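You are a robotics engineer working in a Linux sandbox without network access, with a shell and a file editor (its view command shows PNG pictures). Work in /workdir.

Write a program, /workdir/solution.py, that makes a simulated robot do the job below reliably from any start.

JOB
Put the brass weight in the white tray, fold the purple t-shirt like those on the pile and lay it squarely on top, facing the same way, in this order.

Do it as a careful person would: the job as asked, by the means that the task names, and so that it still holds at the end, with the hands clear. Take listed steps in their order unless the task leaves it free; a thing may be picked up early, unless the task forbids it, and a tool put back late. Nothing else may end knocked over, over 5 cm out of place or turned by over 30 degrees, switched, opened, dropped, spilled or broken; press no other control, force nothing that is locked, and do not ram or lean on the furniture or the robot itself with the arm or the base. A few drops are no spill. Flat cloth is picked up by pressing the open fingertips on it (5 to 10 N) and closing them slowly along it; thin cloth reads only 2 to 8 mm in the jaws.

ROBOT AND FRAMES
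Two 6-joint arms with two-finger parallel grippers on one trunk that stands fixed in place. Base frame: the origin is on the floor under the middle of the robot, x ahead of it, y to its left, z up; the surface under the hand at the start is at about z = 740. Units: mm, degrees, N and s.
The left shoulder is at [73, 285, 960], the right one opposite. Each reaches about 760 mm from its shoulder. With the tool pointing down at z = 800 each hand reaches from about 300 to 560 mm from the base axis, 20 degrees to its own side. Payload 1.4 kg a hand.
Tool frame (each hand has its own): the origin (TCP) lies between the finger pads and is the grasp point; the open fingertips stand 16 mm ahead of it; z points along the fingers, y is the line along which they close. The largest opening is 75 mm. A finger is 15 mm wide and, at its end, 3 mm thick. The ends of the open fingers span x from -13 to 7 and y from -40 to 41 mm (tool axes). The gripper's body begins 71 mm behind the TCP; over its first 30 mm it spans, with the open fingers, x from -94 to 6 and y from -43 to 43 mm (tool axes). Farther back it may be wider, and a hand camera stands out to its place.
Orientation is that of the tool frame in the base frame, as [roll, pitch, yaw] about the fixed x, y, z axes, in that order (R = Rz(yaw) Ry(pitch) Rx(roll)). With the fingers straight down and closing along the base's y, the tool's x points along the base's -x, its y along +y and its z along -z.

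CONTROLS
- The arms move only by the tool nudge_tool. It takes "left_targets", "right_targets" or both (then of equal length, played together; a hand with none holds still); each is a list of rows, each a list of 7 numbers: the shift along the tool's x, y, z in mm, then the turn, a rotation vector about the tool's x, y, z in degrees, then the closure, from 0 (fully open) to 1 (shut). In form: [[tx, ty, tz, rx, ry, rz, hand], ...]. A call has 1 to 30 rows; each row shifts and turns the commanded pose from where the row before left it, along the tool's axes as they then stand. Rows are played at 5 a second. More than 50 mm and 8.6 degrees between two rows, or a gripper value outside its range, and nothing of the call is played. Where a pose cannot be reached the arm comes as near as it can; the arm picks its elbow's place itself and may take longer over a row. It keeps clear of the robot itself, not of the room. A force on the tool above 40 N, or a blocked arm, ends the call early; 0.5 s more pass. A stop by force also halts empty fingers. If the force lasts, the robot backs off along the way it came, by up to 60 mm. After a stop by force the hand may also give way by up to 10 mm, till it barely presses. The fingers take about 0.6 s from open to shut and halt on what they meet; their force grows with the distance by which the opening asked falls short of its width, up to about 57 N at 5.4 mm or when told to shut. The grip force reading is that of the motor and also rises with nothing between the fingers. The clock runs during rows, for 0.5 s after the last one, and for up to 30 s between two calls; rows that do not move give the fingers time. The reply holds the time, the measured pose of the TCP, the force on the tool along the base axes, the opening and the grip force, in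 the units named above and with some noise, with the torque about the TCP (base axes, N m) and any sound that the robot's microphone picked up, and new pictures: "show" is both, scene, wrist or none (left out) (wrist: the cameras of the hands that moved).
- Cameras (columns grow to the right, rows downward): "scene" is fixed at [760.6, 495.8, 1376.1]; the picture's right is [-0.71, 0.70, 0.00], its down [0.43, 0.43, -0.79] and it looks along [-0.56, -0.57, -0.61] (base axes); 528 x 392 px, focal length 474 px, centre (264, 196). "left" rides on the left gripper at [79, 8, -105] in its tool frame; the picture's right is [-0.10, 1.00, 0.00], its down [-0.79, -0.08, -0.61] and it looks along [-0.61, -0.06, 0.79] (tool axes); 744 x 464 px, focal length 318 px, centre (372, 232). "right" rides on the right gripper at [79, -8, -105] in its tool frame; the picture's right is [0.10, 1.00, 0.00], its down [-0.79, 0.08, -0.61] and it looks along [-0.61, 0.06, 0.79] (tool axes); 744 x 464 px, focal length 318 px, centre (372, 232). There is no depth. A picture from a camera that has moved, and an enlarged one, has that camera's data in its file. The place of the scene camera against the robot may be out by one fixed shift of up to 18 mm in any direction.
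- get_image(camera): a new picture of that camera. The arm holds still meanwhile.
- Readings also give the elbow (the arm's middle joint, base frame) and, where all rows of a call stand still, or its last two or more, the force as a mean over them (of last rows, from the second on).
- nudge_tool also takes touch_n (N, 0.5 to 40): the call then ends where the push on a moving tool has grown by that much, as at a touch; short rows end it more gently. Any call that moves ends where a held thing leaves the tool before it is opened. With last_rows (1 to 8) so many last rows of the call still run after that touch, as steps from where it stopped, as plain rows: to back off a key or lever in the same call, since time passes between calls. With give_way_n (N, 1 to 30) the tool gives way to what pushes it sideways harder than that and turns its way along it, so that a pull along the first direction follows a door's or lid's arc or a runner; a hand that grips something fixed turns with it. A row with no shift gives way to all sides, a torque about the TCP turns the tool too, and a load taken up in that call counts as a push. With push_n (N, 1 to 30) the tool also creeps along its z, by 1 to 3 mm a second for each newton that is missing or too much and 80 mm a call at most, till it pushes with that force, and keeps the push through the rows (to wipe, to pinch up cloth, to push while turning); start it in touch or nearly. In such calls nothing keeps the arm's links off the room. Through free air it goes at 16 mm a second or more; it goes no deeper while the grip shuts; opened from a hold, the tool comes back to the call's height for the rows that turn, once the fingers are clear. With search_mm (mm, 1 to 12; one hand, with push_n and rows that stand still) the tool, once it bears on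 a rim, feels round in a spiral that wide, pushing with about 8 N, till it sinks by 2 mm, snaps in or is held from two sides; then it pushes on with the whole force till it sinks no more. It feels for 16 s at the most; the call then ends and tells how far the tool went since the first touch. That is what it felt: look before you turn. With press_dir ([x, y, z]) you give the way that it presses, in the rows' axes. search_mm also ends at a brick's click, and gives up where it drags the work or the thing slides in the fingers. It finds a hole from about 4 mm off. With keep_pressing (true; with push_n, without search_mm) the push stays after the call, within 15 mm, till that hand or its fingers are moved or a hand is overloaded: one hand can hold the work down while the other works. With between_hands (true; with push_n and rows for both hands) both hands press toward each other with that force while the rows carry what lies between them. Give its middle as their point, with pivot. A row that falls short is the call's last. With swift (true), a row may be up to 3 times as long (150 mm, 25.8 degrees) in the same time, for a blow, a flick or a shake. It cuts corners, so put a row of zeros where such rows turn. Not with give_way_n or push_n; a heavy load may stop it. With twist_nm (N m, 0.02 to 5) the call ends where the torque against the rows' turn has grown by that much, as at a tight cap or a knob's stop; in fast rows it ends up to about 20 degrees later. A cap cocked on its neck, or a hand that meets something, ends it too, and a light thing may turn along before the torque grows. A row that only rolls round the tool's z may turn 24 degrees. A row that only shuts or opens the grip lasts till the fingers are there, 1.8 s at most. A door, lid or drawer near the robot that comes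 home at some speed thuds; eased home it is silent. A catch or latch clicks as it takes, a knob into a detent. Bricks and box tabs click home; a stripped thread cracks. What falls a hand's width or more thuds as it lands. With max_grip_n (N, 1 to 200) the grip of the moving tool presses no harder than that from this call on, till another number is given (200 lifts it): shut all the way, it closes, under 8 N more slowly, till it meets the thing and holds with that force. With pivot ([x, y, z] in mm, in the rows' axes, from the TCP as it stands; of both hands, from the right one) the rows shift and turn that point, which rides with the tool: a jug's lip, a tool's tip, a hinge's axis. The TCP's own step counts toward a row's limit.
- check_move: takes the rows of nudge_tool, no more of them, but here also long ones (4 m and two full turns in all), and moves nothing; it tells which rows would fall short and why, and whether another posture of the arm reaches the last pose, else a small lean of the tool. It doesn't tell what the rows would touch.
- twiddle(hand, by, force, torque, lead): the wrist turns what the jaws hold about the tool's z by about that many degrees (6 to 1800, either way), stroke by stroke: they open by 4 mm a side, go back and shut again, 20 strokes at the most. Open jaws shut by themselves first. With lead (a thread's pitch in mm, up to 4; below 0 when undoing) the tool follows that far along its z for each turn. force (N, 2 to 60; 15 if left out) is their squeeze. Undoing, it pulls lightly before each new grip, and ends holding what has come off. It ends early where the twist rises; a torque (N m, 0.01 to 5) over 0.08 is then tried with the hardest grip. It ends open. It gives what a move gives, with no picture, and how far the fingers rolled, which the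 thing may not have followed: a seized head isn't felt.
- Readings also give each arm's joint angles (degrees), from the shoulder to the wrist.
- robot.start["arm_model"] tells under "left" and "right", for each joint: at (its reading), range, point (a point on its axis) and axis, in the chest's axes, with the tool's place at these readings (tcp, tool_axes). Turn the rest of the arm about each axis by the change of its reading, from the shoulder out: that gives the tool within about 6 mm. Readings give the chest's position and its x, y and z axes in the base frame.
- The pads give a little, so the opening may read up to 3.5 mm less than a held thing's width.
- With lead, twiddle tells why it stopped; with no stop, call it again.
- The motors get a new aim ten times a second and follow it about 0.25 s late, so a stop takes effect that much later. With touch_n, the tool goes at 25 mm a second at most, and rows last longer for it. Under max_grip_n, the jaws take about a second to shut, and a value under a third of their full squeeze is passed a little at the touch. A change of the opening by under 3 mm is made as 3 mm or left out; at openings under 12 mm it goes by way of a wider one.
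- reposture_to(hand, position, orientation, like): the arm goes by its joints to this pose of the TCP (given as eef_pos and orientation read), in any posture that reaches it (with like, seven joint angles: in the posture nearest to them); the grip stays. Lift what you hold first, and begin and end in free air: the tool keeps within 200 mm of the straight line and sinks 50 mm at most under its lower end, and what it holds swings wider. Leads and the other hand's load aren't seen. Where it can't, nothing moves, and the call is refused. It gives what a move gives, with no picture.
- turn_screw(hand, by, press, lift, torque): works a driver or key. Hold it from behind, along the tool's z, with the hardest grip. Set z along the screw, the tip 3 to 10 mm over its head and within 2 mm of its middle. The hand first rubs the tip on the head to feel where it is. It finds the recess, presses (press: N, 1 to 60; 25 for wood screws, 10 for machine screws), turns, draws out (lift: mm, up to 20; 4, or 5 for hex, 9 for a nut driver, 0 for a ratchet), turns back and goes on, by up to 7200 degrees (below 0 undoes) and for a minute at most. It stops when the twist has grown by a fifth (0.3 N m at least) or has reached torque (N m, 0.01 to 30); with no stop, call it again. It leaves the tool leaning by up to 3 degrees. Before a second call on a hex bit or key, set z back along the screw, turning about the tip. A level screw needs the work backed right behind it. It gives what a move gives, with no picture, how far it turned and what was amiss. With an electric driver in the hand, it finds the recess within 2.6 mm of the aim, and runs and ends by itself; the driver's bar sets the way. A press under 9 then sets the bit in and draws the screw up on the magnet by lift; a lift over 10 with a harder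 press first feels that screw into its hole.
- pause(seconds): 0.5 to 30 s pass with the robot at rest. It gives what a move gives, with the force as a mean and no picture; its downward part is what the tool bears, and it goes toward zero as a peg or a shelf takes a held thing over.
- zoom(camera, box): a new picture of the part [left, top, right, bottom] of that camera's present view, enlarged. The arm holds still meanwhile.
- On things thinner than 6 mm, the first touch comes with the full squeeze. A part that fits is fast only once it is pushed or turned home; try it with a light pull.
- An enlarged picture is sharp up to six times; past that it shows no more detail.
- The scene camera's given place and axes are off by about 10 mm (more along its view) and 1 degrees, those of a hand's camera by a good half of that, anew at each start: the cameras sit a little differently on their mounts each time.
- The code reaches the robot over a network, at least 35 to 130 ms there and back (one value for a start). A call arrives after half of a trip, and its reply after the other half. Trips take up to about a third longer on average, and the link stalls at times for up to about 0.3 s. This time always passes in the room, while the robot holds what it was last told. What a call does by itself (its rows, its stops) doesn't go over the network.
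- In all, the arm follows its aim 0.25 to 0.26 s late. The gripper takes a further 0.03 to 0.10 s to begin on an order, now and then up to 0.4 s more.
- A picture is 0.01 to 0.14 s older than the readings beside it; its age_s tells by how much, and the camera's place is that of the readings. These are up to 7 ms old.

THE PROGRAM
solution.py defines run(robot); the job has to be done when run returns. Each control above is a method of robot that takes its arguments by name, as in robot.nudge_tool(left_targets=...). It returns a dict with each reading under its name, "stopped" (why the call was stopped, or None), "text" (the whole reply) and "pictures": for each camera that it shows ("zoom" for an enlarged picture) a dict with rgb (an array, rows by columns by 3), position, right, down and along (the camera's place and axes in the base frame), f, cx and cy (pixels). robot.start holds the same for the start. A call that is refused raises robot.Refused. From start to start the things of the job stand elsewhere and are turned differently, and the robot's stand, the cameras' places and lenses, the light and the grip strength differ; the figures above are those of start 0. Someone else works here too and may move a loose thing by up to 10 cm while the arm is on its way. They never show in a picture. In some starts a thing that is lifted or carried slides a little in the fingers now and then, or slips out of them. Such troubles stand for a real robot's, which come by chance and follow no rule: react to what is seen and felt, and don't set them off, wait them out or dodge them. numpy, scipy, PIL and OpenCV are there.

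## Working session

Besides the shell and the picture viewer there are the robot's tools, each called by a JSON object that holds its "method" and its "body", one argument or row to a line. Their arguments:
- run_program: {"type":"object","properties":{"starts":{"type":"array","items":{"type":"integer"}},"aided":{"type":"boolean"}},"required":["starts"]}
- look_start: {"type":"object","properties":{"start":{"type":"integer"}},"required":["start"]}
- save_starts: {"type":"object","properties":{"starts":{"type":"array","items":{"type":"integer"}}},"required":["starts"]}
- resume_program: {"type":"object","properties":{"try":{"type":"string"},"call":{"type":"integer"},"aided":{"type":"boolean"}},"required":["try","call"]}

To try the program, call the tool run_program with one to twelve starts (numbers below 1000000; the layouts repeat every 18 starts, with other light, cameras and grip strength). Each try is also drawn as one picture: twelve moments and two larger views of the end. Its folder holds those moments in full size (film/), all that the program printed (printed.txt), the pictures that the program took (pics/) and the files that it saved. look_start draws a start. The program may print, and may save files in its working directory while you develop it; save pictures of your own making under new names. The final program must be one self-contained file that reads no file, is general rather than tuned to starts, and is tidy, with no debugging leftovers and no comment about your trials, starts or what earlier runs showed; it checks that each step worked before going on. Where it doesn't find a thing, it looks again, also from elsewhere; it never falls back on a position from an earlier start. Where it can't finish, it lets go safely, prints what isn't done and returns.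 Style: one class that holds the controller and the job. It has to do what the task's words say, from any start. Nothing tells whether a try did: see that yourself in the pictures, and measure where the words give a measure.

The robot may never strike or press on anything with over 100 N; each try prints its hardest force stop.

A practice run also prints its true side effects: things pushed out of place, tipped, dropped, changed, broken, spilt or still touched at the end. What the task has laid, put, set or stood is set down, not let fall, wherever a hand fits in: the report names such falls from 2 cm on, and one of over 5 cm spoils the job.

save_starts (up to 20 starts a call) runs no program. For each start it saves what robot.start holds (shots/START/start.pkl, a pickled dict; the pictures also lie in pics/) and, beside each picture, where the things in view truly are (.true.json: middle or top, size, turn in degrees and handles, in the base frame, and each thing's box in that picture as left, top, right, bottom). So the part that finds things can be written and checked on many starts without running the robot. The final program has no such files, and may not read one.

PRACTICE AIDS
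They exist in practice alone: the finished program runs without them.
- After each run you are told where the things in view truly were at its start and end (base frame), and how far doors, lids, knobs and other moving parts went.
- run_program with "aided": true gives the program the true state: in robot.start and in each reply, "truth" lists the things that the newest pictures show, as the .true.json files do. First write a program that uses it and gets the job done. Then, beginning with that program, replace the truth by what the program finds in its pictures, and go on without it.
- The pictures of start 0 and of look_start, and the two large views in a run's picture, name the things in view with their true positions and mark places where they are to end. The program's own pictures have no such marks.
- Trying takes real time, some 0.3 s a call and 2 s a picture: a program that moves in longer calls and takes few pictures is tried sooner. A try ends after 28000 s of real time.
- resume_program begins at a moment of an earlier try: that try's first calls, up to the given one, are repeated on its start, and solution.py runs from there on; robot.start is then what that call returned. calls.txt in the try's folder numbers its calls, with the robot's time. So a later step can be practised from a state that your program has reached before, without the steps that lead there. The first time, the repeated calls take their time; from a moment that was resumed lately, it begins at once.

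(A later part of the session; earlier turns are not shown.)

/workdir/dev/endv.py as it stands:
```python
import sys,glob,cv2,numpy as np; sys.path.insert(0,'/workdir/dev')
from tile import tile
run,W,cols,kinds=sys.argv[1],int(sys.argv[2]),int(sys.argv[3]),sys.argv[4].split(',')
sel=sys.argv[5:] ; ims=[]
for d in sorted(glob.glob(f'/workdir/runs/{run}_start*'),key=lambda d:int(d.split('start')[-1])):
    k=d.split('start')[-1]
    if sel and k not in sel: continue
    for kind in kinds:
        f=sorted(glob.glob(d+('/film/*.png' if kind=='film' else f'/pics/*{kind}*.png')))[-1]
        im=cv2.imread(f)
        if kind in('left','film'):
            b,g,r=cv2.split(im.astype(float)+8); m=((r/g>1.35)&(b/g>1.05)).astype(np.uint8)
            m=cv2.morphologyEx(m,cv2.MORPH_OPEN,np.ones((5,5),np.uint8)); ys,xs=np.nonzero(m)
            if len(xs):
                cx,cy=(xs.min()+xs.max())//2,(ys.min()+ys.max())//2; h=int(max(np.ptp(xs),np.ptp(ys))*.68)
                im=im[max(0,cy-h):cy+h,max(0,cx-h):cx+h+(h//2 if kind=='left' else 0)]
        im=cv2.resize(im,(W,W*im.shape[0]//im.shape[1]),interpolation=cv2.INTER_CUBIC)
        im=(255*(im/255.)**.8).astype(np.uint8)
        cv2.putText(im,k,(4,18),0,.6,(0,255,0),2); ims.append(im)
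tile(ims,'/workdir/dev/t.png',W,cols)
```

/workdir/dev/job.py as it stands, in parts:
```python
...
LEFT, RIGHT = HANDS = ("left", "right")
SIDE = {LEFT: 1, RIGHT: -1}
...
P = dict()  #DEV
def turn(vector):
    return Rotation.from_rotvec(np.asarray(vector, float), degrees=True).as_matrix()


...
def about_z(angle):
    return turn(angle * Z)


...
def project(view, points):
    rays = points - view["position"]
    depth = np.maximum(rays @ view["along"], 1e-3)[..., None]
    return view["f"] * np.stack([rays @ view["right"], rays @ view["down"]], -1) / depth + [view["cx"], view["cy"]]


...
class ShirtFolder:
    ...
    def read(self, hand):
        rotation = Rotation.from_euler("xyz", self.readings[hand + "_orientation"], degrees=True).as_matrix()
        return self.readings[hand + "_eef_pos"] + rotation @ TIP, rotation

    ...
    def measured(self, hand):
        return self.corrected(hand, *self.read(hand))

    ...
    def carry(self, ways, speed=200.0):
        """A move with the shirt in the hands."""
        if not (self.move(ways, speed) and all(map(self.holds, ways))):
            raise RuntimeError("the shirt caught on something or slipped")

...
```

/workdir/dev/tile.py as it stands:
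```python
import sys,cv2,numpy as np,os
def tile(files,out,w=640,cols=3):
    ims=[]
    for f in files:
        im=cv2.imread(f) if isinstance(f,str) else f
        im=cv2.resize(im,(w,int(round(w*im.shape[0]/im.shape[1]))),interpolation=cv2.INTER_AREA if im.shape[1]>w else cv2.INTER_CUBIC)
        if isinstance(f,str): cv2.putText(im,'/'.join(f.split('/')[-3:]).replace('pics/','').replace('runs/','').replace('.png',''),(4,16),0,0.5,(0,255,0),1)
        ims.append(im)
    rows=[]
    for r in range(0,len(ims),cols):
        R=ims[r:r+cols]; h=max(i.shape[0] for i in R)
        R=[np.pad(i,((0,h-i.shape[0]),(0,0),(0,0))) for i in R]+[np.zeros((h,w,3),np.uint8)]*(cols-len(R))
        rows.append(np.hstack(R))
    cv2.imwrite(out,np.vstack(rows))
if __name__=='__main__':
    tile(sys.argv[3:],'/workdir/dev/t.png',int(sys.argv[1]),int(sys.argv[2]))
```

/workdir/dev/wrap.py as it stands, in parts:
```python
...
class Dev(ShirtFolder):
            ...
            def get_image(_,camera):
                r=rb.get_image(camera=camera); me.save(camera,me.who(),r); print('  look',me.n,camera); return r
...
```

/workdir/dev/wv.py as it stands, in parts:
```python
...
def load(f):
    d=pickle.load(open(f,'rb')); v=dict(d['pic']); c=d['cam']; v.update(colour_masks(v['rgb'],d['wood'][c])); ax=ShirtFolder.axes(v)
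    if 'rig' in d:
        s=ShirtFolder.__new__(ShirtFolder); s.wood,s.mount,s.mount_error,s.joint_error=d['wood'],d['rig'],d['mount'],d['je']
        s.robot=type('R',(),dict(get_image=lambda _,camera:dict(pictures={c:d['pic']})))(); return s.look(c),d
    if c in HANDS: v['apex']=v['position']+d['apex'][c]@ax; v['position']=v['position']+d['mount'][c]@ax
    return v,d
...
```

{"method": "run_program", "body": {
  "starts": [3036,3037,3038,3039,3040,3041,3049,3051,3053,3061,3063,3065]
}}

```text
start 3036: the program ran to its end; ended at 118 s after 82 calls; force stops 0; side effects: none; picture: runs/033_start3036/film.png
truly, at the start (base frame, mm): brass weight middle [353.0, -55.0, 757.0], turned 84.0 degrees; white tray top [479.0, 350.0, 752.0], turned 102.0 degrees; purple t-shirt middle [529.0, -255.0, 742.0], its own corners (two of the hem, then the upper outer ends) [[298.0, -88.0, 742.0], [298.0, -421.0, 742.0], [644.0, -507.0, 743.0], [644.0, -3.0, 743.0]], the middle of its top edge [732.0, -255.0, 742.0], 100% lying open; folded purple t-shirt middle [509.0, 180.0, 779.0], turned -77.0 degrees; folded purple t-shirt middle [519.0, 192.0, 758.0], turned -80.0 degrees; shirt pile board middle [495.0, 233.0, 744.0], turned -78.0 degrees; white tray middle [479.0, 350.0, 759.0], turned -78.0 degrees
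truly, at the end (base frame, mm): brass weight middle [488.0, 354.0, 769.0], turned 145.0 degrees; white tray top [479.0, 350.0, 752.0], turned 102.0 degrees; purple t-shirt middle [492.0, 178.0, 805.0], its own corners (two of the hem, then the upper outer ends) [[558.0, 203.0, 797.0], [555.0, 194.0, 809.0], [542.0, 198.0, 803.0], [564.0, 131.0, 808.0]], the middle of its top edge [604.0, 202.0, 791.0], 26% lying open; white tray middle [479.0, 350.0, 759.0], turned -78.0 degrees; shirt pile board middle [495.0, 233.0, 744.0], turned -78.0 degrees; folded purple t-shirt middle [509.0, 180.0, 779.0], turned -77.0 degrees; folded purple t-shirt middle [519.0, 192.0, 758.0], turned -80.0 degrees
The job is done.

start 3037: the program ran to its end; ended at 111 s after 86 calls; force stops 0; side effects: none; picture: runs/033_start3037/film.png
truly, at the start (base frame, mm): brass weight middle [324.0, -23.0, 757.0], turned 72.0 degrees; white tray top [469.0, 348.0, 752.0], turned 84.0 degrees; purple t-shirt middle [529.0, -255.0, 742.0], its own corners (two of the hem, then the upper outer ends) [[298.0, -88.0, 742.0], [298.0, -421.0, 742.0], [644.0, -507.0, 743.0], [644.0, -2.0, 743.0]], the middle of its top edge [732.0, -255.0, 742.0], 100% lying open; folded purple t-shirt middle [445.0, 177.0, 779.0], turned -95.0 degrees; folded purple t-shirt middle [455.0, 175.0, 758.0], turned -98.0 degrees; shirt pile board middle [448.0, 232.0, 744.0], turned -96.0 degrees; white tray middle [469.0, 348.0, 759.0], turned -96.0 degrees
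truly, at the end (base frame, mm): brass weight middle [478.0, 346.0, 769.0], turned 130.0 degrees; white tray top [469.0, 348.0, 752.0], turned 84.0 degrees; purple t-shirt middle [428.0, 179.0, 805.0], its own corners (two of the hem, then the upper outer ends) [[496.0, 178.0, 797.0], [488.0, 163.0, 808.0], [491.0, 187.0, 803.0], [484.0, 119.0, 817.0]], the middle of its top edge [540.0, 178.0, 791.0], 26% lying open; white tray middle [469.0, 348.0, 759.0], turned -96.0 degrees; shirt pile board middle [448.0, 232.0, 744.0], turned -96.0 degrees; folded purple t-shirt middle [445.0, 177.0, 779.0], turned -95.0 degrees; folded purple t-shirt middle [455.0, 175.0, 758.0], turned -98.0 degrees
The job is done.

start 3038: the program ran to its end; ended at 140 s after 98 calls; force stops 0; side effects: none; picture: runs/033_start3038/film.png
truly, at the start (base frame, mm): brass weight middle [244.0, -25.0, 757.0], turned 96.0 degrees; white tray top [434.0, 233.0, 752.0], turned 98.0 degrees; purple t-shirt middle [479.0, -355.0, 742.0], its own corners (two of the hem, then the upper outer ends) [[248.0, -188.0, 742.0], [248.0, -521.0, 742.0], [594.0, -607.0, 743.0], [594.0, -103.0, 743.0]], the middle of its top edge [682.0, -355.0, 742.0], 100% lying open; folded purple t-shirt middle [453.0, 62.0, 779.0], turned -81.0 degrees; folded purple t-shirt middle [464.0, 73.0, 758.0], turned -83.0 degrees; shirt pile board middle [442.0, 115.0, 744.0], turned -82.0 degrees; white tray middle [434.0, 233.0, 759.0], turned -82.0 degrees
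truly, at the end (base frame, mm): brass weight middle [440.0, 232.0, 769.0], turned 146.0 degrees; white tray top [434.0, 233.0, 752.0], turned 98.0 degrees; purple t-shirt middle [434.0, 60.0, 805.0], its own corners (two of the hem, then the upper outer ends) [[517.0, 89.0, 807.0], [509.0, 40.0, 797.0], [491.0, 69.0, 797.0], [492.0, 9.0, 813.0]], the middle of its top edge [542.0, 81.0, 793.0], 26% lying open; white tray middle [434.0, 233.0, 759.0], turned -82.0 degrees; shirt pile board middle [442.0, 115.0, 744.0], turned -82.0 degrees; folded purple t-shirt middle [453.0, 62.0, 779.0], turned -81.0 degrees; folded purple t-shirt middle [464.0, 73.0, 758.0], turned -83.0 degrees
The job is done.

start 3039: the program ran to its end; ended at 136 s after 95 calls; force stops 0; side effects: none; picture: runs/033_start3039/film.png
truly, at the start (base frame, mm): brass weight middle [334.0, -147.0, 757.0], turned 86.0 degrees; white tray top [420.0, 207.0, 752.0], turned 95.0 degrees; purple t-shirt middle [529.0, -355.0, 742.0], its own corners (two of the hem, then the upper outer ends) [[298.0, -188.0, 742.0], [298.0, -521.0, 742.0], [644.0, -607.0, 743.0], [644.0, -103.0, 743.0]], the middle of its top edge [732.0, -355.0, 742.0], 100% lying open; folded purple t-shirt middle [429.0, 34.0, 779.0], turned -84.0 degrees; folded purple t-shirt middle [441.0, 43.0, 758.0], turned -87.0 degrees; shirt pile board middle [422.0, 88.0, 744.0], turned -85.0 degrees; white tray middle [420.0, 207.0, 759.0], turned -85.0 degrees
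truly, at the end (base frame, mm): brass weight middle [431.0, 205.0, 769.0], turned 134.0 degrees; white tray top [420.0, 207.0, 752.0], turned 95.0 degrees; purple t-shirt middle [413.0, 30.0, 804.0], its own corners (two of the hem, then the upper outer ends) [[498.0, 66.0, 794.0], [483.0, 24.0, 798.0], [475.0, 77.0, 804.0], [479.0, -6.0, 810.0]], the middle of its top edge [530.0, 36.0, 791.0], 29% lying open; white tray middle [420.0, 207.0, 759.0], turned -85.0 degrees; shirt pile board middle [422.0, 88.0, 744.0], turned -85.0 degrees; folded purple t-shirt middle [429.0, 34.0, 779.0], turned -84.0 degrees; folded purple t-shirt middle [441.0, 43.0, 758.0], turned -87.0 degrees
The job is done.

start 3040: the program ran to its end; ended at 131 s after 94 calls; force stops 0; side effects: none; picture: runs/033_start3040/film.png
truly, at the start (base frame, mm): brass weight middle [306.0, -137.0, 757.0], turned 93.0 degrees; white tray top [413.0, 226.0, 752.0], turned 80.0 degrees; purple t-shirt middle [479.0, -355.0, 742.0], its own corners (two of the hem, then the upper outer ends) [[248.0, -188.0, 742.0], [248.0, -521.0, 742.0], [594.0, -607.0, 743.0], [594.0, -103.0, 743.0]], the middle of its top edge [682.0, -355.0, 742.0], 100% lying open; folded purple t-shirt middle [377.0, 57.0, 779.0], turned -99.0 degrees; folded purple t-shirt middle [387.0, 53.0, 758.0], turned -101.0 degrees; shirt pile board middle [384.0, 111.0, 744.0], turned -100.0 degrees; white tray middle [413.0, 226.0, 759.0], turned -100.0 degrees
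truly, at the end (base frame, mm): brass weight middle [425.0, 228.0, 769.0], turned 136.0 degrees; white tray top [413.0, 226.0, 752.0], turned 80.0 degrees; purple t-shirt middle [359.0, 55.0, 802.0], its own corners (two of the hem, then the upper outer ends) [[451.0, 53.0, 803.0], [432.0, -3.0, 798.0], [414.0, 41.0, 794.0], [401.0, -1.0, 807.0]], the middle of its top edge [474.0, 70.0, 798.0], 29% lying open; white tray middle [413.0, 226.0, 759.0], turned -100.0 degrees; shirt pile board middle [384.0, 111.0, 744.0], turned -100.0 degrees; folded purple t-shirt middle [378.0, 57.0, 779.0], turned -99.0 degrees; folded purple t-shirt middle [388.0, 53.0, 758.0], turned -101.0 degrees
The job is done.

start 3041: the program ran to its end; ended at 104 s after 82 calls; force stops 0; side effects: none; picture: runs/033_start3041/film.png
truly, at the start (base frame, mm): brass weight middle [349.0, -38.0, 757.0], turned 117.0 degrees; white tray top [416.0, 316.0, 752.0], turned 80.0 degrees; purple t-shirt middle [479.0, -255.0, 742.0], its own corners (two of the hem, then the upper outer ends) [[248.0, -88.0, 742.0], [248.0, -421.0, 742.0], [594.0, -507.0, 743.0], [594.0, -2.0, 743.0]], the middle of its top edge [682.0, -255.0, 742.0], 100% lying open; folded purple t-shirt middle [379.0, 147.0, 779.0], turned -99.0 degrees; folded purple t-shirt middle [389.0, 144.0, 758.0], turned -102.0 degrees; shirt pile board middle [386.0, 201.0, 744.0], turned -100.0 degrees; white tray middle [416.0, 316.0, 759.0], turned -100.0 degrees
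truly, at the end (base frame, mm): brass weight middle [431.0, 320.0, 769.0], turned 174.0 degrees; white tray top [416.0, 316.0, 752.0], turned 80.0 degrees; purple t-shirt middle [361.0, 147.0, 803.0], its own corners (two of the hem, then the upper outer ends) [[439.0, 144.0, 806.0], [454.0, 118.0, 797.0], [433.0, 173.0, 807.0], [413.0, 93.0, 809.0]], the middle of its top edge [465.0, 133.0, 793.0], 27% lying open; white tray middle [416.0, 316.0, 759.0], turned -100.0 degrees; shirt pile board middle [386.0, 201.0, 744.0], turned -100.0 degrees; folded purple t-shirt middle [379.0, 147.0, 779.0], turned -99.0 degrees; folded purple t-shirt middle [389.0, 144.0, 758.0], turned -102.0 degrees
The job is done.

start 3049: the program ran to its end; ended at 113 s after 86 calls; force stops 0; side effects: none; picture: runs/033_start3049/film.png
truly, at the start (base frame, mm): brass weight middle [277.0, -24.0, 757.0], turned 107.0 degrees; white tray top [347.0, 320.0, 752.0], turned 90.0 degrees; purple t-shirt middle [429.0, -255.0, 742.0], its own corners (two of the hem, then the upper outer ends) [[198.0, -88.0, 742.0], [198.0, -421.0, 742.0], [544.0, -507.0, 743.0], [544.0, -2.0, 743.0]], the middle of its top edge [632.0, -255.0, 742.0], 100% lying open; folded purple t-shirt middle [344.0, 148.0, 779.0], turned -88.0 degrees; folded purple t-shirt middle [354.0, 152.0, 758.0], turned -91.0 degrees; shirt pile board middle [340.0, 202.0, 744.0], turned -90.0 degrees; white tray middle [347.0, 320.0, 759.0], turned -90.0 degrees
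truly, at the end (base frame, mm): brass weight middle [351.0, 317.0, 769.0], turned 168.0 degrees; white tray top [347.0, 320.0, 752.0], turned 90.0 degrees; purple t-shirt middle [326.0, 157.0, 804.0], its own corners (two of the hem, then the upper outer ends) [[425.0, 186.0, 798.0], [416.0, 140.0, 802.0], [368.0, 155.0, 806.0], [396.0, 110.0, 813.0]], the middle of its top edge [434.0, 159.0, 791.0], 26% lying open; white tray middle [347.0, 320.0, 759.0], turned -90.0 degrees; shirt pile board middle [340.0, 202.0, 744.0], turned -90.0 degrees; folded purple t-shirt middle [344.0, 148.0, 779.0], turned -88.0 degrees; folded purple t-shirt middle [354.0, 152.0, 758.0], turned -91.0 degrees
The job is done.

start 3051: the program ran to its end; ended at 139 s after 91 calls; force stops 0; side effects: none; picture: runs/033_start3051/film.png
truly, at the start (base frame, mm): brass weight middle [387.0, -109.0, 757.0], turned 84.0 degrees; white tray top [380.0, 245.0, 752.0], turned 89.0 degrees; purple t-shirt middle [479.0, -305.0, 742.0], its own corners (two of the hem, then the upper outer ends) [[248.0, -138.0, 742.0], [248.0, -471.0, 742.0], [594.0, -557.0, 743.0], [594.0, -53.0, 743.0]], the middle of its top edge [682.0, -305.0, 742.0], 100% lying open; folded purple t-shirt middle [373.0, 72.0, 779.0], turned -89.0 degrees; folded purple t-shirt middle [383.0, 76.0, 758.0], turned -92.0 degrees; shirt pile board middle [370.0, 127.0, 744.0], turned -91.0 degrees; white tray middle [380.0, 245.0, 759.0], turned -91.0 degrees
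truly, at the end (base frame, mm): brass weight middle [382.0, 245.0, 769.0], turned 124.0 degrees; white tray top [380.0, 245.0, 752.0], turned 89.0 degrees; purple t-shirt middle [359.0, 79.0, 802.0], its own corners (two of the hem, then the upper outer ends) [[461.0, 151.0, 794.0], [442.0, 37.0, 798.0], [405.0, 69.0, 794.0], [410.0, 29.0, 809.0]], the middle of its top edge [477.0, 72.0, 791.0], 30% lying open; white tray middle [380.0, 245.0, 759.0], turned -91.0 degrees; shirt pile board middle [370.0, 127.0, 744.0], turned -91.0 degrees; folded purple t-shirt middle [373.0, 73.0, 779.0], turned -90.0 degrees; folded purple t-shirt middle [383.0, 76.0, 758.0], turned -92.0 degrees
The job is done.

start 3053: the program ran to its end; ended at 122 s after 84 calls; force stops 0; side effects: none; picture: runs/033_start3053/film.png
truly, at the start (base frame, mm): brass weight middle [460.0, -69.0, 757.0], turned 61.0 degrees; white tray top [530.0, 293.0, 752.0], turned 88.0 degrees; purple t-shirt middle [579.0, -305.0, 742.0], its own corners (two of the hem, then the upper outer ends) [[348.0, -138.0, 742.0], [348.0, -471.0, 742.0], [694.0, -557.0, 743.0], [694.0, -53.0, 743.0]], the middle of its top edge [782.0, -305.0, 742.0], 100% lying open; folded purple t-shirt middle [517.0, 121.0, 779.0], turned -91.0 degrees; folded purple t-shirt middle [527.0, 123.0, 758.0], turned -94.0 degrees; shirt pile board middle [517.0, 176.0, 744.0], turned -92.0 degrees; white tray middle [530.0, 293.0, 759.0], turned -92.0 degrees
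truly, at the end (base frame, mm): brass weight middle [541.0, 294.0, 769.0], turned 99.0 degrees; white tray top [530.0, 293.0, 752.0], turned 88.0 degrees; purple t-shirt middle [501.0, 121.0, 804.0], its own corners (two of the hem, then the upper outer ends) [[580.0, 138.0, 799.0], [592.0, 110.0, 800.0], [543.0, 120.0, 797.0], [558.0, 68.0, 810.0]], the middle of its top edge [611.0, 105.0, 793.0], 27% lying open; white tray middle [530.0, 293.0, 759.0], turned -92.0 degrees; shirt pile board middle [517.0, 176.0, 744.0], turned -92.0 degrees; folded purple t-shirt middle [517.0, 121.0, 779.0], turned -91.0 degrees; folded purple t-shirt middle [527.0, 123.0, 758.0], turned -94.0 degrees
The job is done.

start 3061: the program ran to its end; ended at 140 s after 91 calls; force stops 0; side effects: none; picture: runs/033_start3061/film.png
truly, at the start (base frame, mm): brass weight middle [311.0, -43.0, 757.0], turned 118.0 degrees; white tray top [374.0, 333.0, 752.0], turned 102.0 degrees; purple t-shirt middle [429.0, -255.0, 742.0], its own corners (two of the hem, then the upper outer ends) [[198.0, -88.0, 742.0], [198.0, -421.0, 742.0], [544.0, -507.0, 743.0], [544.0, -3.0, 743.0]], the middle of its top edge [632.0, -255.0, 742.0], 100% lying open; folded purple t-shirt middle [403.0, 163.0, 779.0], turned -77.0 degrees; folded purple t-shirt middle [414.0, 176.0, 758.0], turned -80.0 degrees; shirt pile board middle [389.0, 216.0, 744.0], turned -78.0 degrees; white tray middle [374.0, 333.0, 759.0], turned -78.0 degrees
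truly, at the end (base frame, mm): brass weight middle [381.0, 328.0, 769.0], turned 172.0 degrees; white tray top [374.0, 333.0, 752.0], turned 102.0 degrees; purple t-shirt middle [388.0, 166.0, 803.0], its own corners (two of the hem, then the upper outer ends) [[474.0, 218.0, 792.0], [458.0, 111.0, 806.0], [456.0, 147.0, 802.0], [451.0, 151.0, 812.0]], the middle of its top edge [501.0, 194.0, 791.0], 29% lying open; white tray middle [374.0, 333.0, 759.0], turned -78.0 degrees; shirt pile board middle [389.0, 216.0, 744.0], turned -78.0 degrees; folded purple t-shirt middle [404.0, 163.0, 779.0], turned -77.0 degrees; folded purple t-shirt middle [414.0, 176.0, 758.0], turned -80.0 degrees
The job is done.

start 3063: the program ran to its end; ended at 152 s after 103 calls; force stops 0; side effects: none; picture: runs/033_start3063/film.png
truly, at the start (base frame, mm): brass weight middle [297.0, -169.0, 757.0], turned 67.0 degrees; white tray top [501.0, 200.0, 752.0], turned 93.0 degrees; purple t-shirt middle [529.0, -405.0, 742.0], its own corners (two of the hem, then the upper outer ends) [[298.0, -238.0, 742.0], [298.0, -571.0, 742.0], [644.0, -657.0, 743.0], [644.0, -153.0, 743.0]], the middle of its top edge [732.0, -405.0, 742.0], 100% lying open; folded purple t-shirt middle [505.0, 27.0, 779.0], turned -86.0 degrees; folded purple t-shirt middle [517.0, 34.0, 758.0], turned -88.0 degrees; shirt pile board middle [499.0, 82.0, 744.0], turned -87.0 degrees; white tray middle [501.0, 200.0, 759.0], turned -87.0 degrees
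truly, at the end (base frame, mm): brass weight middle [507.0, 197.0, 769.0], turned 115.0 degrees; white tray top [501.0, 200.0, 752.0], turned 93.0 degrees; purple t-shirt middle [489.0, 25.0, 804.0], its own corners (two of the hem, then the upper outer ends) [[572.0, 59.0, 799.0], [555.0, 2.0, 795.0], [534.0, 41.0, 796.0], [569.0, 3.0, 796.0]], the middle of its top edge [605.0, 34.0, 791.0], 29% lying open; white tray middle [501.0, 200.0, 759.0], turned -87.0 degrees; shirt pile board middle [499.0, 82.0, 744.0], turned -87.0 degrees; folded purple t-shirt middle [505.0, 27.0, 779.0], turned -86.0 degrees; folded purple t-shirt middle [517.0, 34.0, 758.0], turned -88.0 degrees
The job is done.

start 3065: the program ran to its end; ended at 120 s after 90 calls; force stops 0; side effects: none; picture: runs/033_start3065/film.png
truly, at the start (base frame, mm): brass weight middle [386.0, -4.0, 757.0], turned 71.0 degrees; white tray top [494.0, 399.0, 752.0], turned 86.0 degrees; purple t-shirt middle [579.0, -205.0, 742.0], its own corners (two of the hem, then the upper outer ends) [[348.0, -38.0, 742.0], [348.0, -371.0, 742.0], [694.0, -457.0, 743.0], [694.0, 47.0, 743.0]], the middle of its top edge [782.0, -205.0, 742.0], 100% lying open; folded purple t-shirt middle [476.0, 228.0, 779.0], turned -93.0 degrees; folded purple t-shirt middle [486.0, 227.0, 758.0], turned -96.0 degrees; shirt pile board middle [477.0, 282.0, 744.0], turned -94.0 degrees; white tray middle [494.0, 399.0, 759.0], turned -94.0 degrees
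truly, at the end (base frame, mm): brass weight middle [503.0, 403.0, 769.0], turned 127.0 degrees; white tray top [494.0, 399.0, 752.0], turned 86.0 degrees; purple t-shirt middle [458.0, 228.0, 805.0], its own corners (two of the hem, then the upper outer ends) [[553.0, 247.0, 798.0], [525.0, 226.0, 799.0], [485.0, 224.0, 804.0], [488.0, 164.0, 811.0]], the middle of its top edge [570.0, 223.0, 791.0], 26% lying open; white tray middle [494.0, 399.0, 759.0], turned -94.0 degrees; shirt pile board middle [477.0, 282.0, 744.0], turned -94.0 degrees; folded purple t-shirt middle [476.0, 228.0, 779.0], turned -93.0 degrees; folded purple t-shirt middle [486.0, 228.0, 758.0], turned -96.0 degrees
The job is done.
```

```bash
cd /workdir; python dev/meas.py 033 360 4 | cut -d' ' -f1-20; python dev/co.py 033 | sed 's/array//; s/\.0//g'
```

```text
3036 L12 fit 0.4 left [88, 87, 88] right [-83, -81, -80, -81, -81] near [-110, -117, -115] far 120
3037 L13 fit 0.4 left [83, 84, 85] right [-86, -85, -89, -85, -82] near [-115, -120, -113] far 117
3038 L14 fit 0.4 left [87, 89, 90] right [-79, -84, -90, -94, -95] near [-112, -123, -122] far 110
3039 L15 fit 0.3 left [87, 88, 91] right [-77, -89, -94, -101, -107] near [-112, -120, -122] far 123
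3040 L16 fit 0.4 left [87, 90, 96] right [-95, -96, -96, -98, -101] near [-114, -118, -114] far 118
3041 L17 fit 0.5 left [84, 86, 88] right [-87, -87, -73, -82, -89] near [-115, -119, -116] far 110
3049 L7 fit 0.7 left [98, 96, 98] right [-75, -75, -75, -76, -76] near [-114, -121, -114] far 105
3051 L9 fit 0.4 left [103, 101, 103] right [-80, -85, -92, -98, -98] near [-111, -118, -118] far 131
3053 L11 fit 0.8 left [91, 90, 94] right [-87, -90, -88, -94, -97] near [-109, -113, -110] far 119
3061 L1 fit 0.4 left [106, 101, 104] right [-91, -92, -84, -95, -100] near [-110, -116, -118] far 131
3063 L3 fit 0.6 left [89, 91, 91] right [-84, -91, -98, -101, -103] near [-108, -118, -120] far 120
3065 L5 fit 0.4 left [91, 87, 88] right [-89, -85, -88, -87, -86] near [-112, -118, -110] far 121
3036 ([10, 6], ([10.,  6.])) start [10.  0.] az -41 
3037 ([6, 12], ([ 6., 12.])) start [ 4. 14.] az 57 
3038 ([2, 16], ([ 2., 16.])) start [ 0. 16.] az -83 RELAY
3039 ([10, -8], ([10., -8.])) start [10. -8.] az -21 
3040 ([-26, -20], ([-26., -20.])) start [-22. -18.] az 55 RELAY
3041 ([-2, 8], ([-2.,  8.])) start [-2. 10.] az -45 
3049 ([-2, -62], None) start None az 141 
3051 ([8, -6], ([ 8., -6.])) start [ 8. -8.] az 31 
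3053 ([-12, -8], ([-12.,  -8.])) start [-14. -12.] az -63 
3061 ([-4, 16], ([-4., 16.])) start [-4. 10.] az 84 RELAY
3063 ([-4, 14], ([-4., 14.])) start [-4. 18.] az 68 RELAY
3065 ([2, 6], ([2., 6.])) start [2. 6.] az 36 
```

View /workdir/dev/t.png

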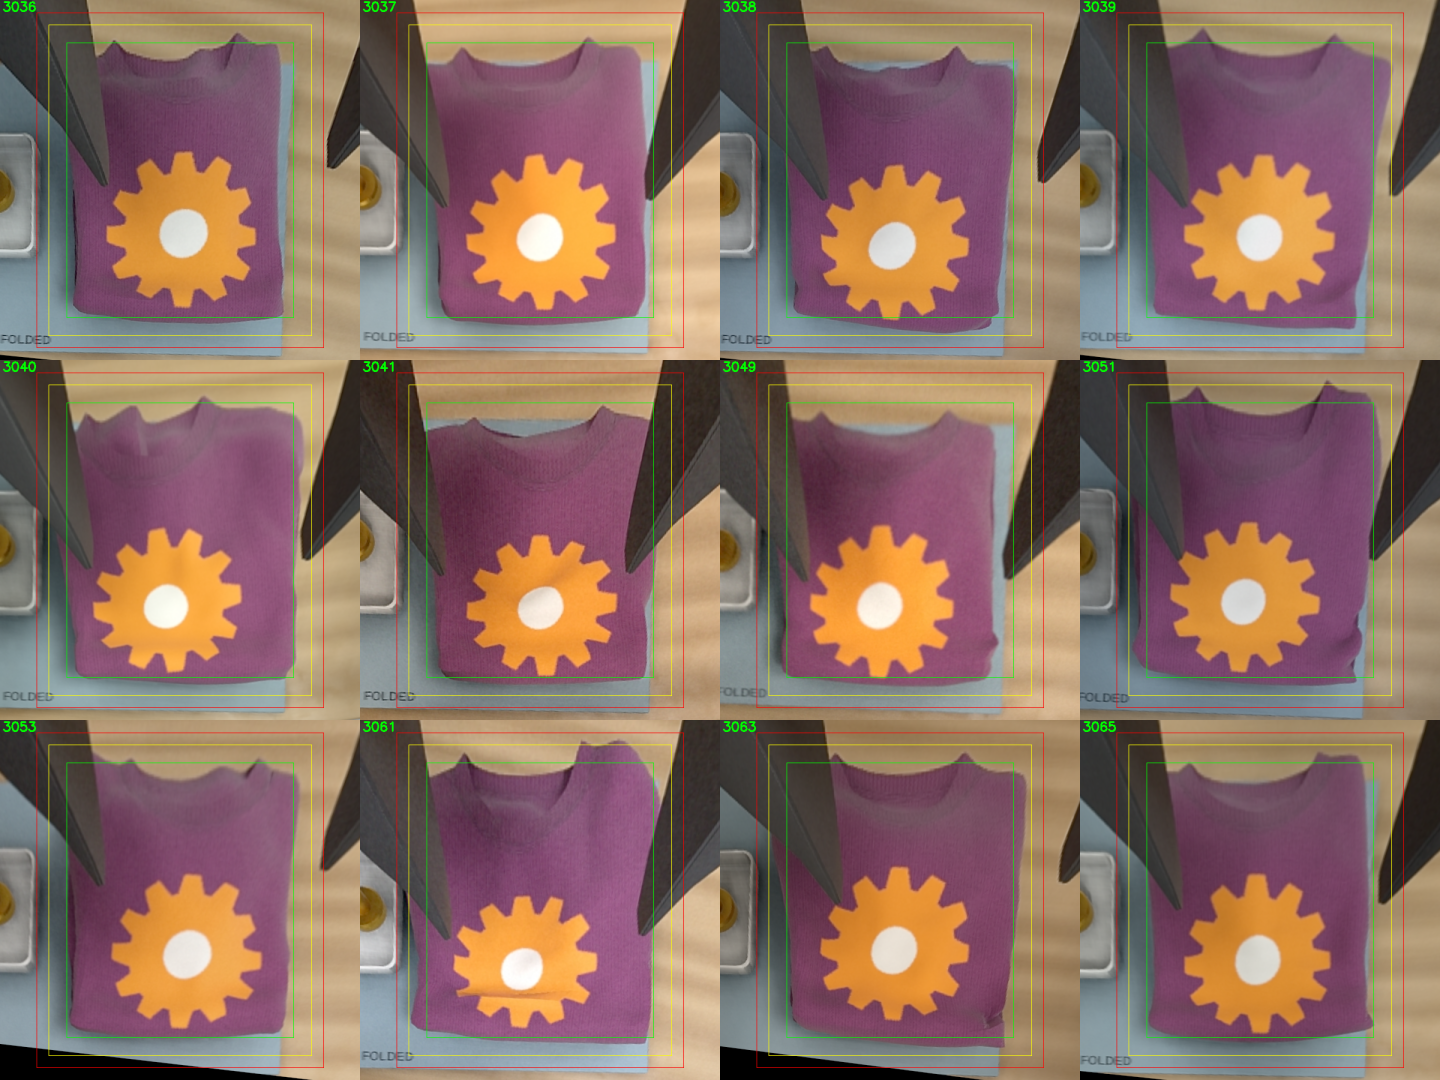

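```bash
cd /workdir; python dev/endv.py 033 360 4 zoom,film 3040 3061
```

```text
(no output)
```

View /workdir/dev/t.png

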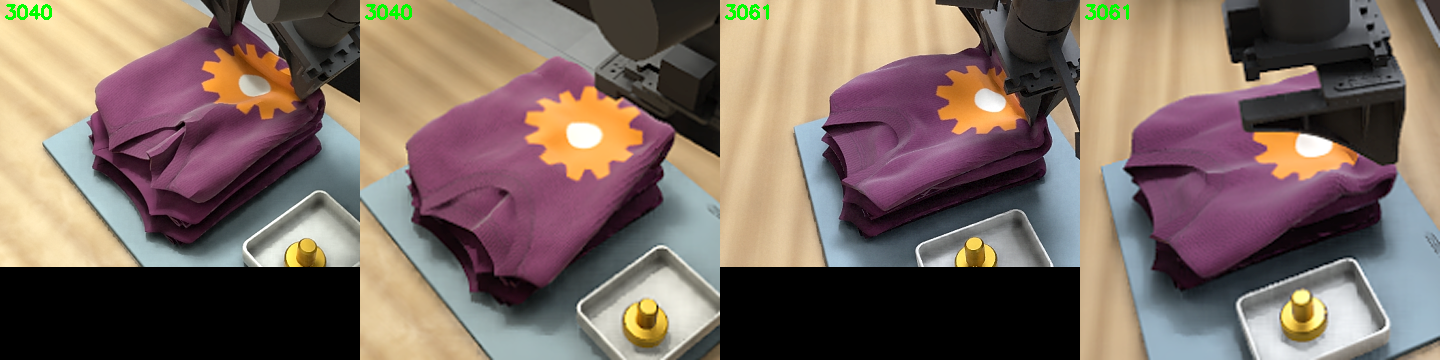

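```bash
cd /workdir; r=runs/033_start3040; ls $r/pics/*.png | tail -16 | xargs -n1 basename | tr '\n' ' '; ls $r/film | tr '\n' ' '; tail -16 $r/calls.txt | tr '\n' ';'; python - <<'E'
import sys,glob,cv2; sys.path.insert(0,'dev')
from tile import tile
r='runs/033_start3040'; P=sorted(glob.glob(r+'/pics/*.png')); F=sorted(glob.glob(r+'/film/*.png'))
k=[i for i in range(len(P)-2) if 'right' in P[i] and 'left' in P[i+1] and 'left' in P[i+2]][-1]
tile([P[k],F[8],F[9],F[10]],'dev/t.png',400,4)
E
```

```text
047_left.png 049_left.png 051_left.png 055_right.png 057_right.png 060_right.png 062_right.png 084_right.png 086_left.png 089_left.png 090_right.png 092_left.png 093_right.png 096_scene.png 101_zoom.png 110_left.png 00_0s.png 01_9s.png 02_16s.png 03_27s.png 04_43s.png 05_54s.png 06_66s.png 07_80s.png 08_104s.png 09_110s.png 10_124s.png 11_131s.png 79 88.9 s get_image;80 89.0 s get_image;81 103.5 s nudge_tool;82 103.5 s get_image;83 106.6 s nudge_tool;84 110.0 s nudge_tool;85 113.6 s nudge_tool;86 113.6 s zoom;87 116.8 s nudge_tool;88 119.4 s nudge_tool;89 122.8 s nudge_tool;90 124.2 s nudge_tool;91 125.3 s nudge_tool;92 129.3 s nudge_tool;93 129.4 s get_image;94 131.0 s nudge_tool;
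```

View /workdir/dev/t.png

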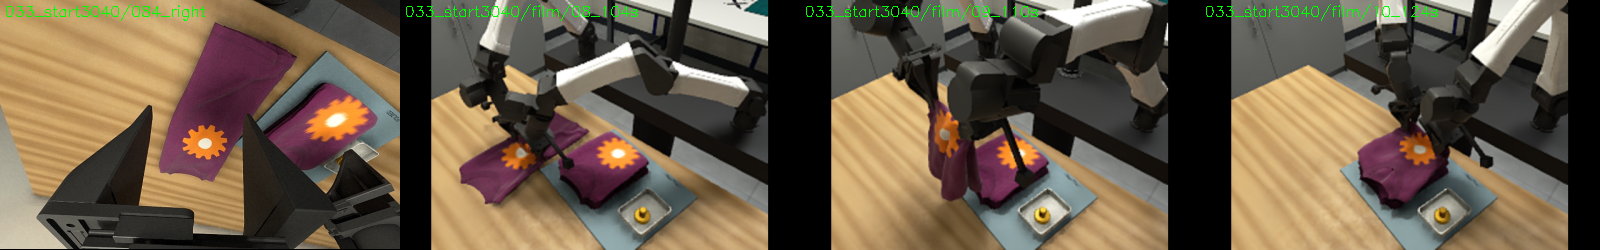

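```bash
cd /workdir; cat > dev/relay.py <<'E'
import sys,glob,pickle; sys.path.insert(0,'/workdir/dev')
from job import *
def make(k,pile,variants):
  def run(robot):
    s=ShirtFolder.__new__(ShirtFolder); s.robot=robot; s.readings=robot.pause(seconds=0.5)
    s.joint_error=pickle.load(open(sorted(glob.glob(f'/workdir/runs/02[4-7]_start{k}/s/*_end.pkl'))[-1],'rb'))['je']
    s.sent={h:s.read(h) for h in HANDS}; s.aim={h:(*s.measured(h),0) for h in HANDS}
    tips={h:s.aim[h][0] for h in HANDS}; mid=(tips[LEFT]+tips[RIGHT])/2; d=about_z(pile[2])
    v=robot.get_image(camera='scene')['pictures']['scene']; c=np.array([*pile[:2],830.])+40*d[:,0]; half=v['f']*np.array([230,230])/((c-v['position'])@v['along'])
    box=np.clip(project(v,c)+[-half,half],0,[528,392]).astype(int).ravel().tolist(); R0={h:s.aim[h][1] for h in HANDS}
    for lean,extra,top in variants:
        def pair(*st):
            return {h:[(tips[h]+d@[a+103,extra*SIDE[h]*(z>60),z-26],d@turn(-SIDE[h]*(lean if z<240 else top)*(z>60)*X)@d.T@R0[h]) for a,z in st] for h in HANDS}
        s.carry(pair((-10,115),(90,200)),120); s.carry(pair((127,255),*[(142,215)]*6),160); robot.zoom(camera='scene',box=box)
        s.carry(pair((100,185),(-10,110),(-103,26)),120); robot.zoom(camera='scene',box=box)
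  return run
E
cat > solution.py <<'E'
import sys; sys.path.insert(0,'/workdir/dev')
from relay import make
run=make(16,(377,57,-9),[(8,0,8),(20,0,20)])
E
ls runs/02[4-7]_start16/s/*_end.pkl
```

```text
runs/024_start16/s/048_scene_end.pkl
runs/026_start16/s/057_scene_end.pkl
```

{"method": "resume_program", "body": {
  "try": "033_start3040",
  "call": 85
}}

```text
start 3040: the program ran to its end; ended at 133 s after 12 calls; force stops 0; side effects: demo tee is still touched; picture: runs/034_start3040/film.png
truly, at the start (base frame, mm): brass weight middle [306.0, -137.0, 757.0], turned 93.0 degrees; white tray top [413.0, 226.0, 752.0], turned 80.0 degrees; purple t-shirt middle [479.0, -355.0, 742.0], its own corners (two of the hem, then the upper outer ends) [[248.0, -188.0, 742.0], [248.0, -521.0, 742.0], [594.0, -607.0, 743.0], [594.0, -103.0, 743.0]], the middle of its top edge [682.0, -355.0, 742.0], 100% lying open; folded purple t-shirt middle [377.0, 57.0, 779.0], turned -99.0 degrees; folded purple t-shirt middle [387.0, 53.0, 758.0], turned -101.0 degrees; shirt pile board middle [384.0, 111.0, 744.0], turned -100.0 degrees; white tray middle [413.0, 226.0, 759.0], turned -100.0 degrees
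truly, at the end (base frame, mm): brass weight middle [425.0, 228.0, 769.0], turned 136.0 degrees; white tray top [413.0, 226.0, 752.0], turned 80.0 degrees; purple t-shirt middle [355.0, 57.0, 804.0], its own corners (two of the hem, then the upper outer ends) [[450.0, 65.0, 803.0], [425.0, 6.0, 802.0], [401.0, 46.0, 794.0], [400.0, 1.0, 812.0]], the middle of its top edge [465.0, 53.0, 797.0], 26% lying open; shirt pile board middle [384.0, 111.0, 744.0], turned -100.0 degrees; folded purple t-shirt middle [378.0, 57.0, 779.0], turned -99.0 degrees; folded purple t-shirt middle [388.0, 53.0, 758.0], turned -101.0 degrees; white tray middle [413.0, 226.0, 759.0], turned -100.0 degrees
```

```bash
cd /workdir; python dev/tile.py 330 4 $(ls runs/034_start3040/pics/*zoom.png | tail -4)
```

```text
(no output)
```

View /workdir/dev/t.png

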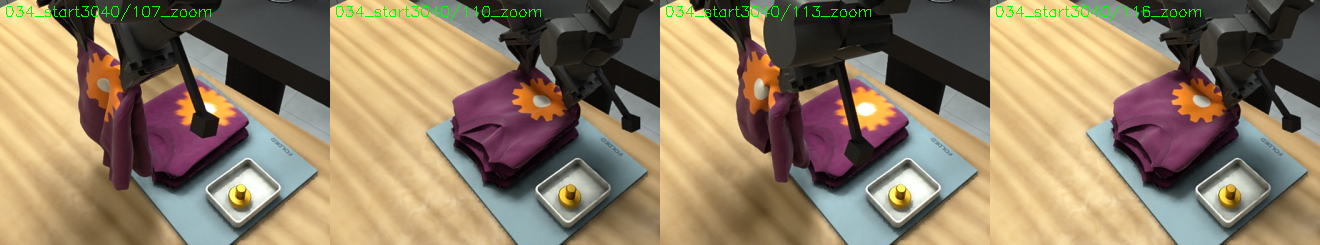

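```bash
cd /workdir; cat > solution.py <<'E'
import sys; sys.path.insert(0,'/workdir/dev')
from relay import make
run=make(16,(377,57,-9),[(20,10,20),(20,-8,20),(20,0,20),(0,0,0),(20,0,20),(8,10,8)])
E
```

```text
(no output)
```

{"method": "resume_program", "body": {
  "try": "033_start3040",
  "call": 85
}}

```text
start 3040: the program ran to its end; ended at 171 s after 32 calls; force stops 0; side effects: demo tee is still touched; picture: runs/035_start3040/film.png
truly, at the start (base frame, mm): brass weight middle [306.0, -137.0, 757.0], turned 93.0 degrees; white tray top [413.0, 226.0, 752.0], turned 80.0 degrees; purple t-shirt middle [479.0, -355.0, 742.0], its own corners (two of the hem, then the upper outer ends) [[248.0, -188.0, 742.0], [248.0, -521.0, 742.0], [594.0, -607.0, 743.0], [594.0, -103.0, 743.0]], the middle of its top edge [682.0, -355.0, 742.0], 100% lying open; folded purple t-shirt middle [377.0, 57.0, 779.0], turned -99.0 degrees; folded purple t-shirt middle [387.0, 53.0, 758.0], turned -101.0 degrees; shirt pile board middle [384.0, 111.0, 744.0], turned -100.0 degrees; white tray middle [413.0, 226.0, 759.0], turned -100.0 degrees
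truly, at the end (base frame, mm): brass weight middle [425.0, 228.0, 769.0], turned 136.0 degrees; white tray top [413.0, 226.0, 752.0], turned 80.0 degrees; purple t-shirt middle [354.0, 57.0, 803.0], its own corners (two of the hem, then the upper outer ends) [[469.0, 83.0, 791.0], [428.0, -3.0, 800.0], [419.0, 46.0, 795.0], [401.0, 9.0, 805.0]], the middle of its top edge [463.0, 53.0, 792.0], 26% lying open; folded purple t-shirt middle [378.0, 57.0, 779.0], turned -98.0 degrees; shirt pile board middle [384.0, 111.0, 744.0], turned -100.0 degrees; folded purple t-shirt middle [388.0, 53.0, 758.0], turned -101.0 degrees; white tray middle [413.0, 226.0, 759.0], turned -100.0 degrees
```

```bash
cd /workdir; cat > dev/zz.py <<'E'
import sys,glob,cv2,numpy as np; sys.path.insert(0,'/workdir/dev')
from tile import tile
n=int(sys.argv[2]); F=sorted(glob.glob(f'/workdir/runs/{sys.argv[1]}_*/pics/*zoom.png'))[-2*n:]; ims=[]
for f in F[::2]+F[1::2]:
    im=cv2.imread(f); h,w=im.shape[:2]; im=im[int(.1*h):int(.85*h),int(.12*w):int(.62*w)] if f in F[::2] else im[int(.22*h):int(.75*h),int(.32*w):int(.78*w)]
    ims.append((255*(im/255)**.7).astype(np.uint8))
tile(ims,'/workdir/dev/t.png',250,n)
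E
python dev/zz.py 035 6
```

```text
(no output)
```

View /workdir/dev/t.png

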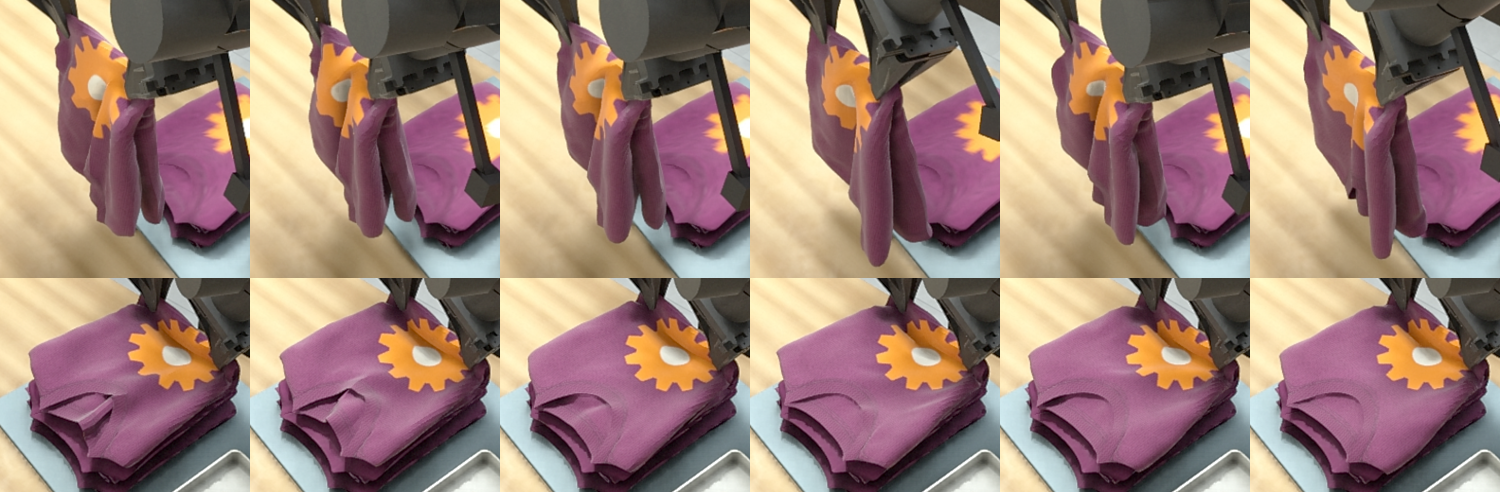

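```bash
cd /workdir; cat > solution.py <<'E'
import sys; sys.path.insert(0,'/workdir/dev')
from relay import make
run=make(16,(377,57,-9),[(0,0,0),(10,0,10),(20,0,20),(20,0,20),(0,0,0),(10,0,10)])
E
```

```text
(no output)
```

{"method": "resume_program", "body": {
  "try": "033_start3040",
  "call": 85
}}

```text
start 3040: the program ran to its end; ended at 172 s after 32 calls; force stops 0; side effects: demo tee is still touched; picture: runs/036_start3040/film.png
truly, at the start (base frame, mm): brass weight middle [306.0, -137.0, 757.0], turned 93.0 degrees; white tray top [413.0, 226.0, 752.0], turned 80.0 degrees; purple t-shirt middle [479.0, -355.0, 742.0], its own corners (two of the hem, then the upper outer ends) [[248.0, -188.0, 742.0], [248.0, -521.0, 742.0], [594.0, -607.0, 743.0], [594.0, -103.0, 743.0]], the middle of its top edge [682.0, -355.0, 742.0], 100% lying open; folded purple t-shirt middle [377.0, 57.0, 779.0], turned -99.0 degrees; folded purple t-shirt middle [387.0, 53.0, 758.0], turned -101.0 degrees; shirt pile board middle [384.0, 111.0, 744.0], turned -100.0 degrees; white tray middle [413.0, 226.0, 759.0], turned -100.0 degrees
truly, at the end (base frame, mm): brass weight middle [425.0, 228.0, 769.0], turned 136.0 degrees; white tray top [413.0, 226.0, 752.0], turned 80.0 degrees; purple t-shirt middle [354.0, 56.0, 804.0], its own corners (two of the hem, then the upper outer ends) [[467.0, 77.0, 796.0], [429.0, -14.0, 802.0], [415.0, 47.0, 795.0], [399.0, 5.0, 804.0]], the middle of its top edge [463.0, 53.0, 794.0], 26% lying open; folded purple t-shirt middle [378.0, 57.0, 779.0], turned -98.0 degrees; shirt pile board middle [384.0, 111.0, 744.0], turned -100.0 degrees; folded purple t-shirt middle [388.0, 53.0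, 758.0], turned -101.0 degrees; white tray middle [413.0, 226.0, 759.0], turned -100.0 degrees
```

```bash
cd /workdir; python dev/zz.py 036 6
```

```text
(no output)
```

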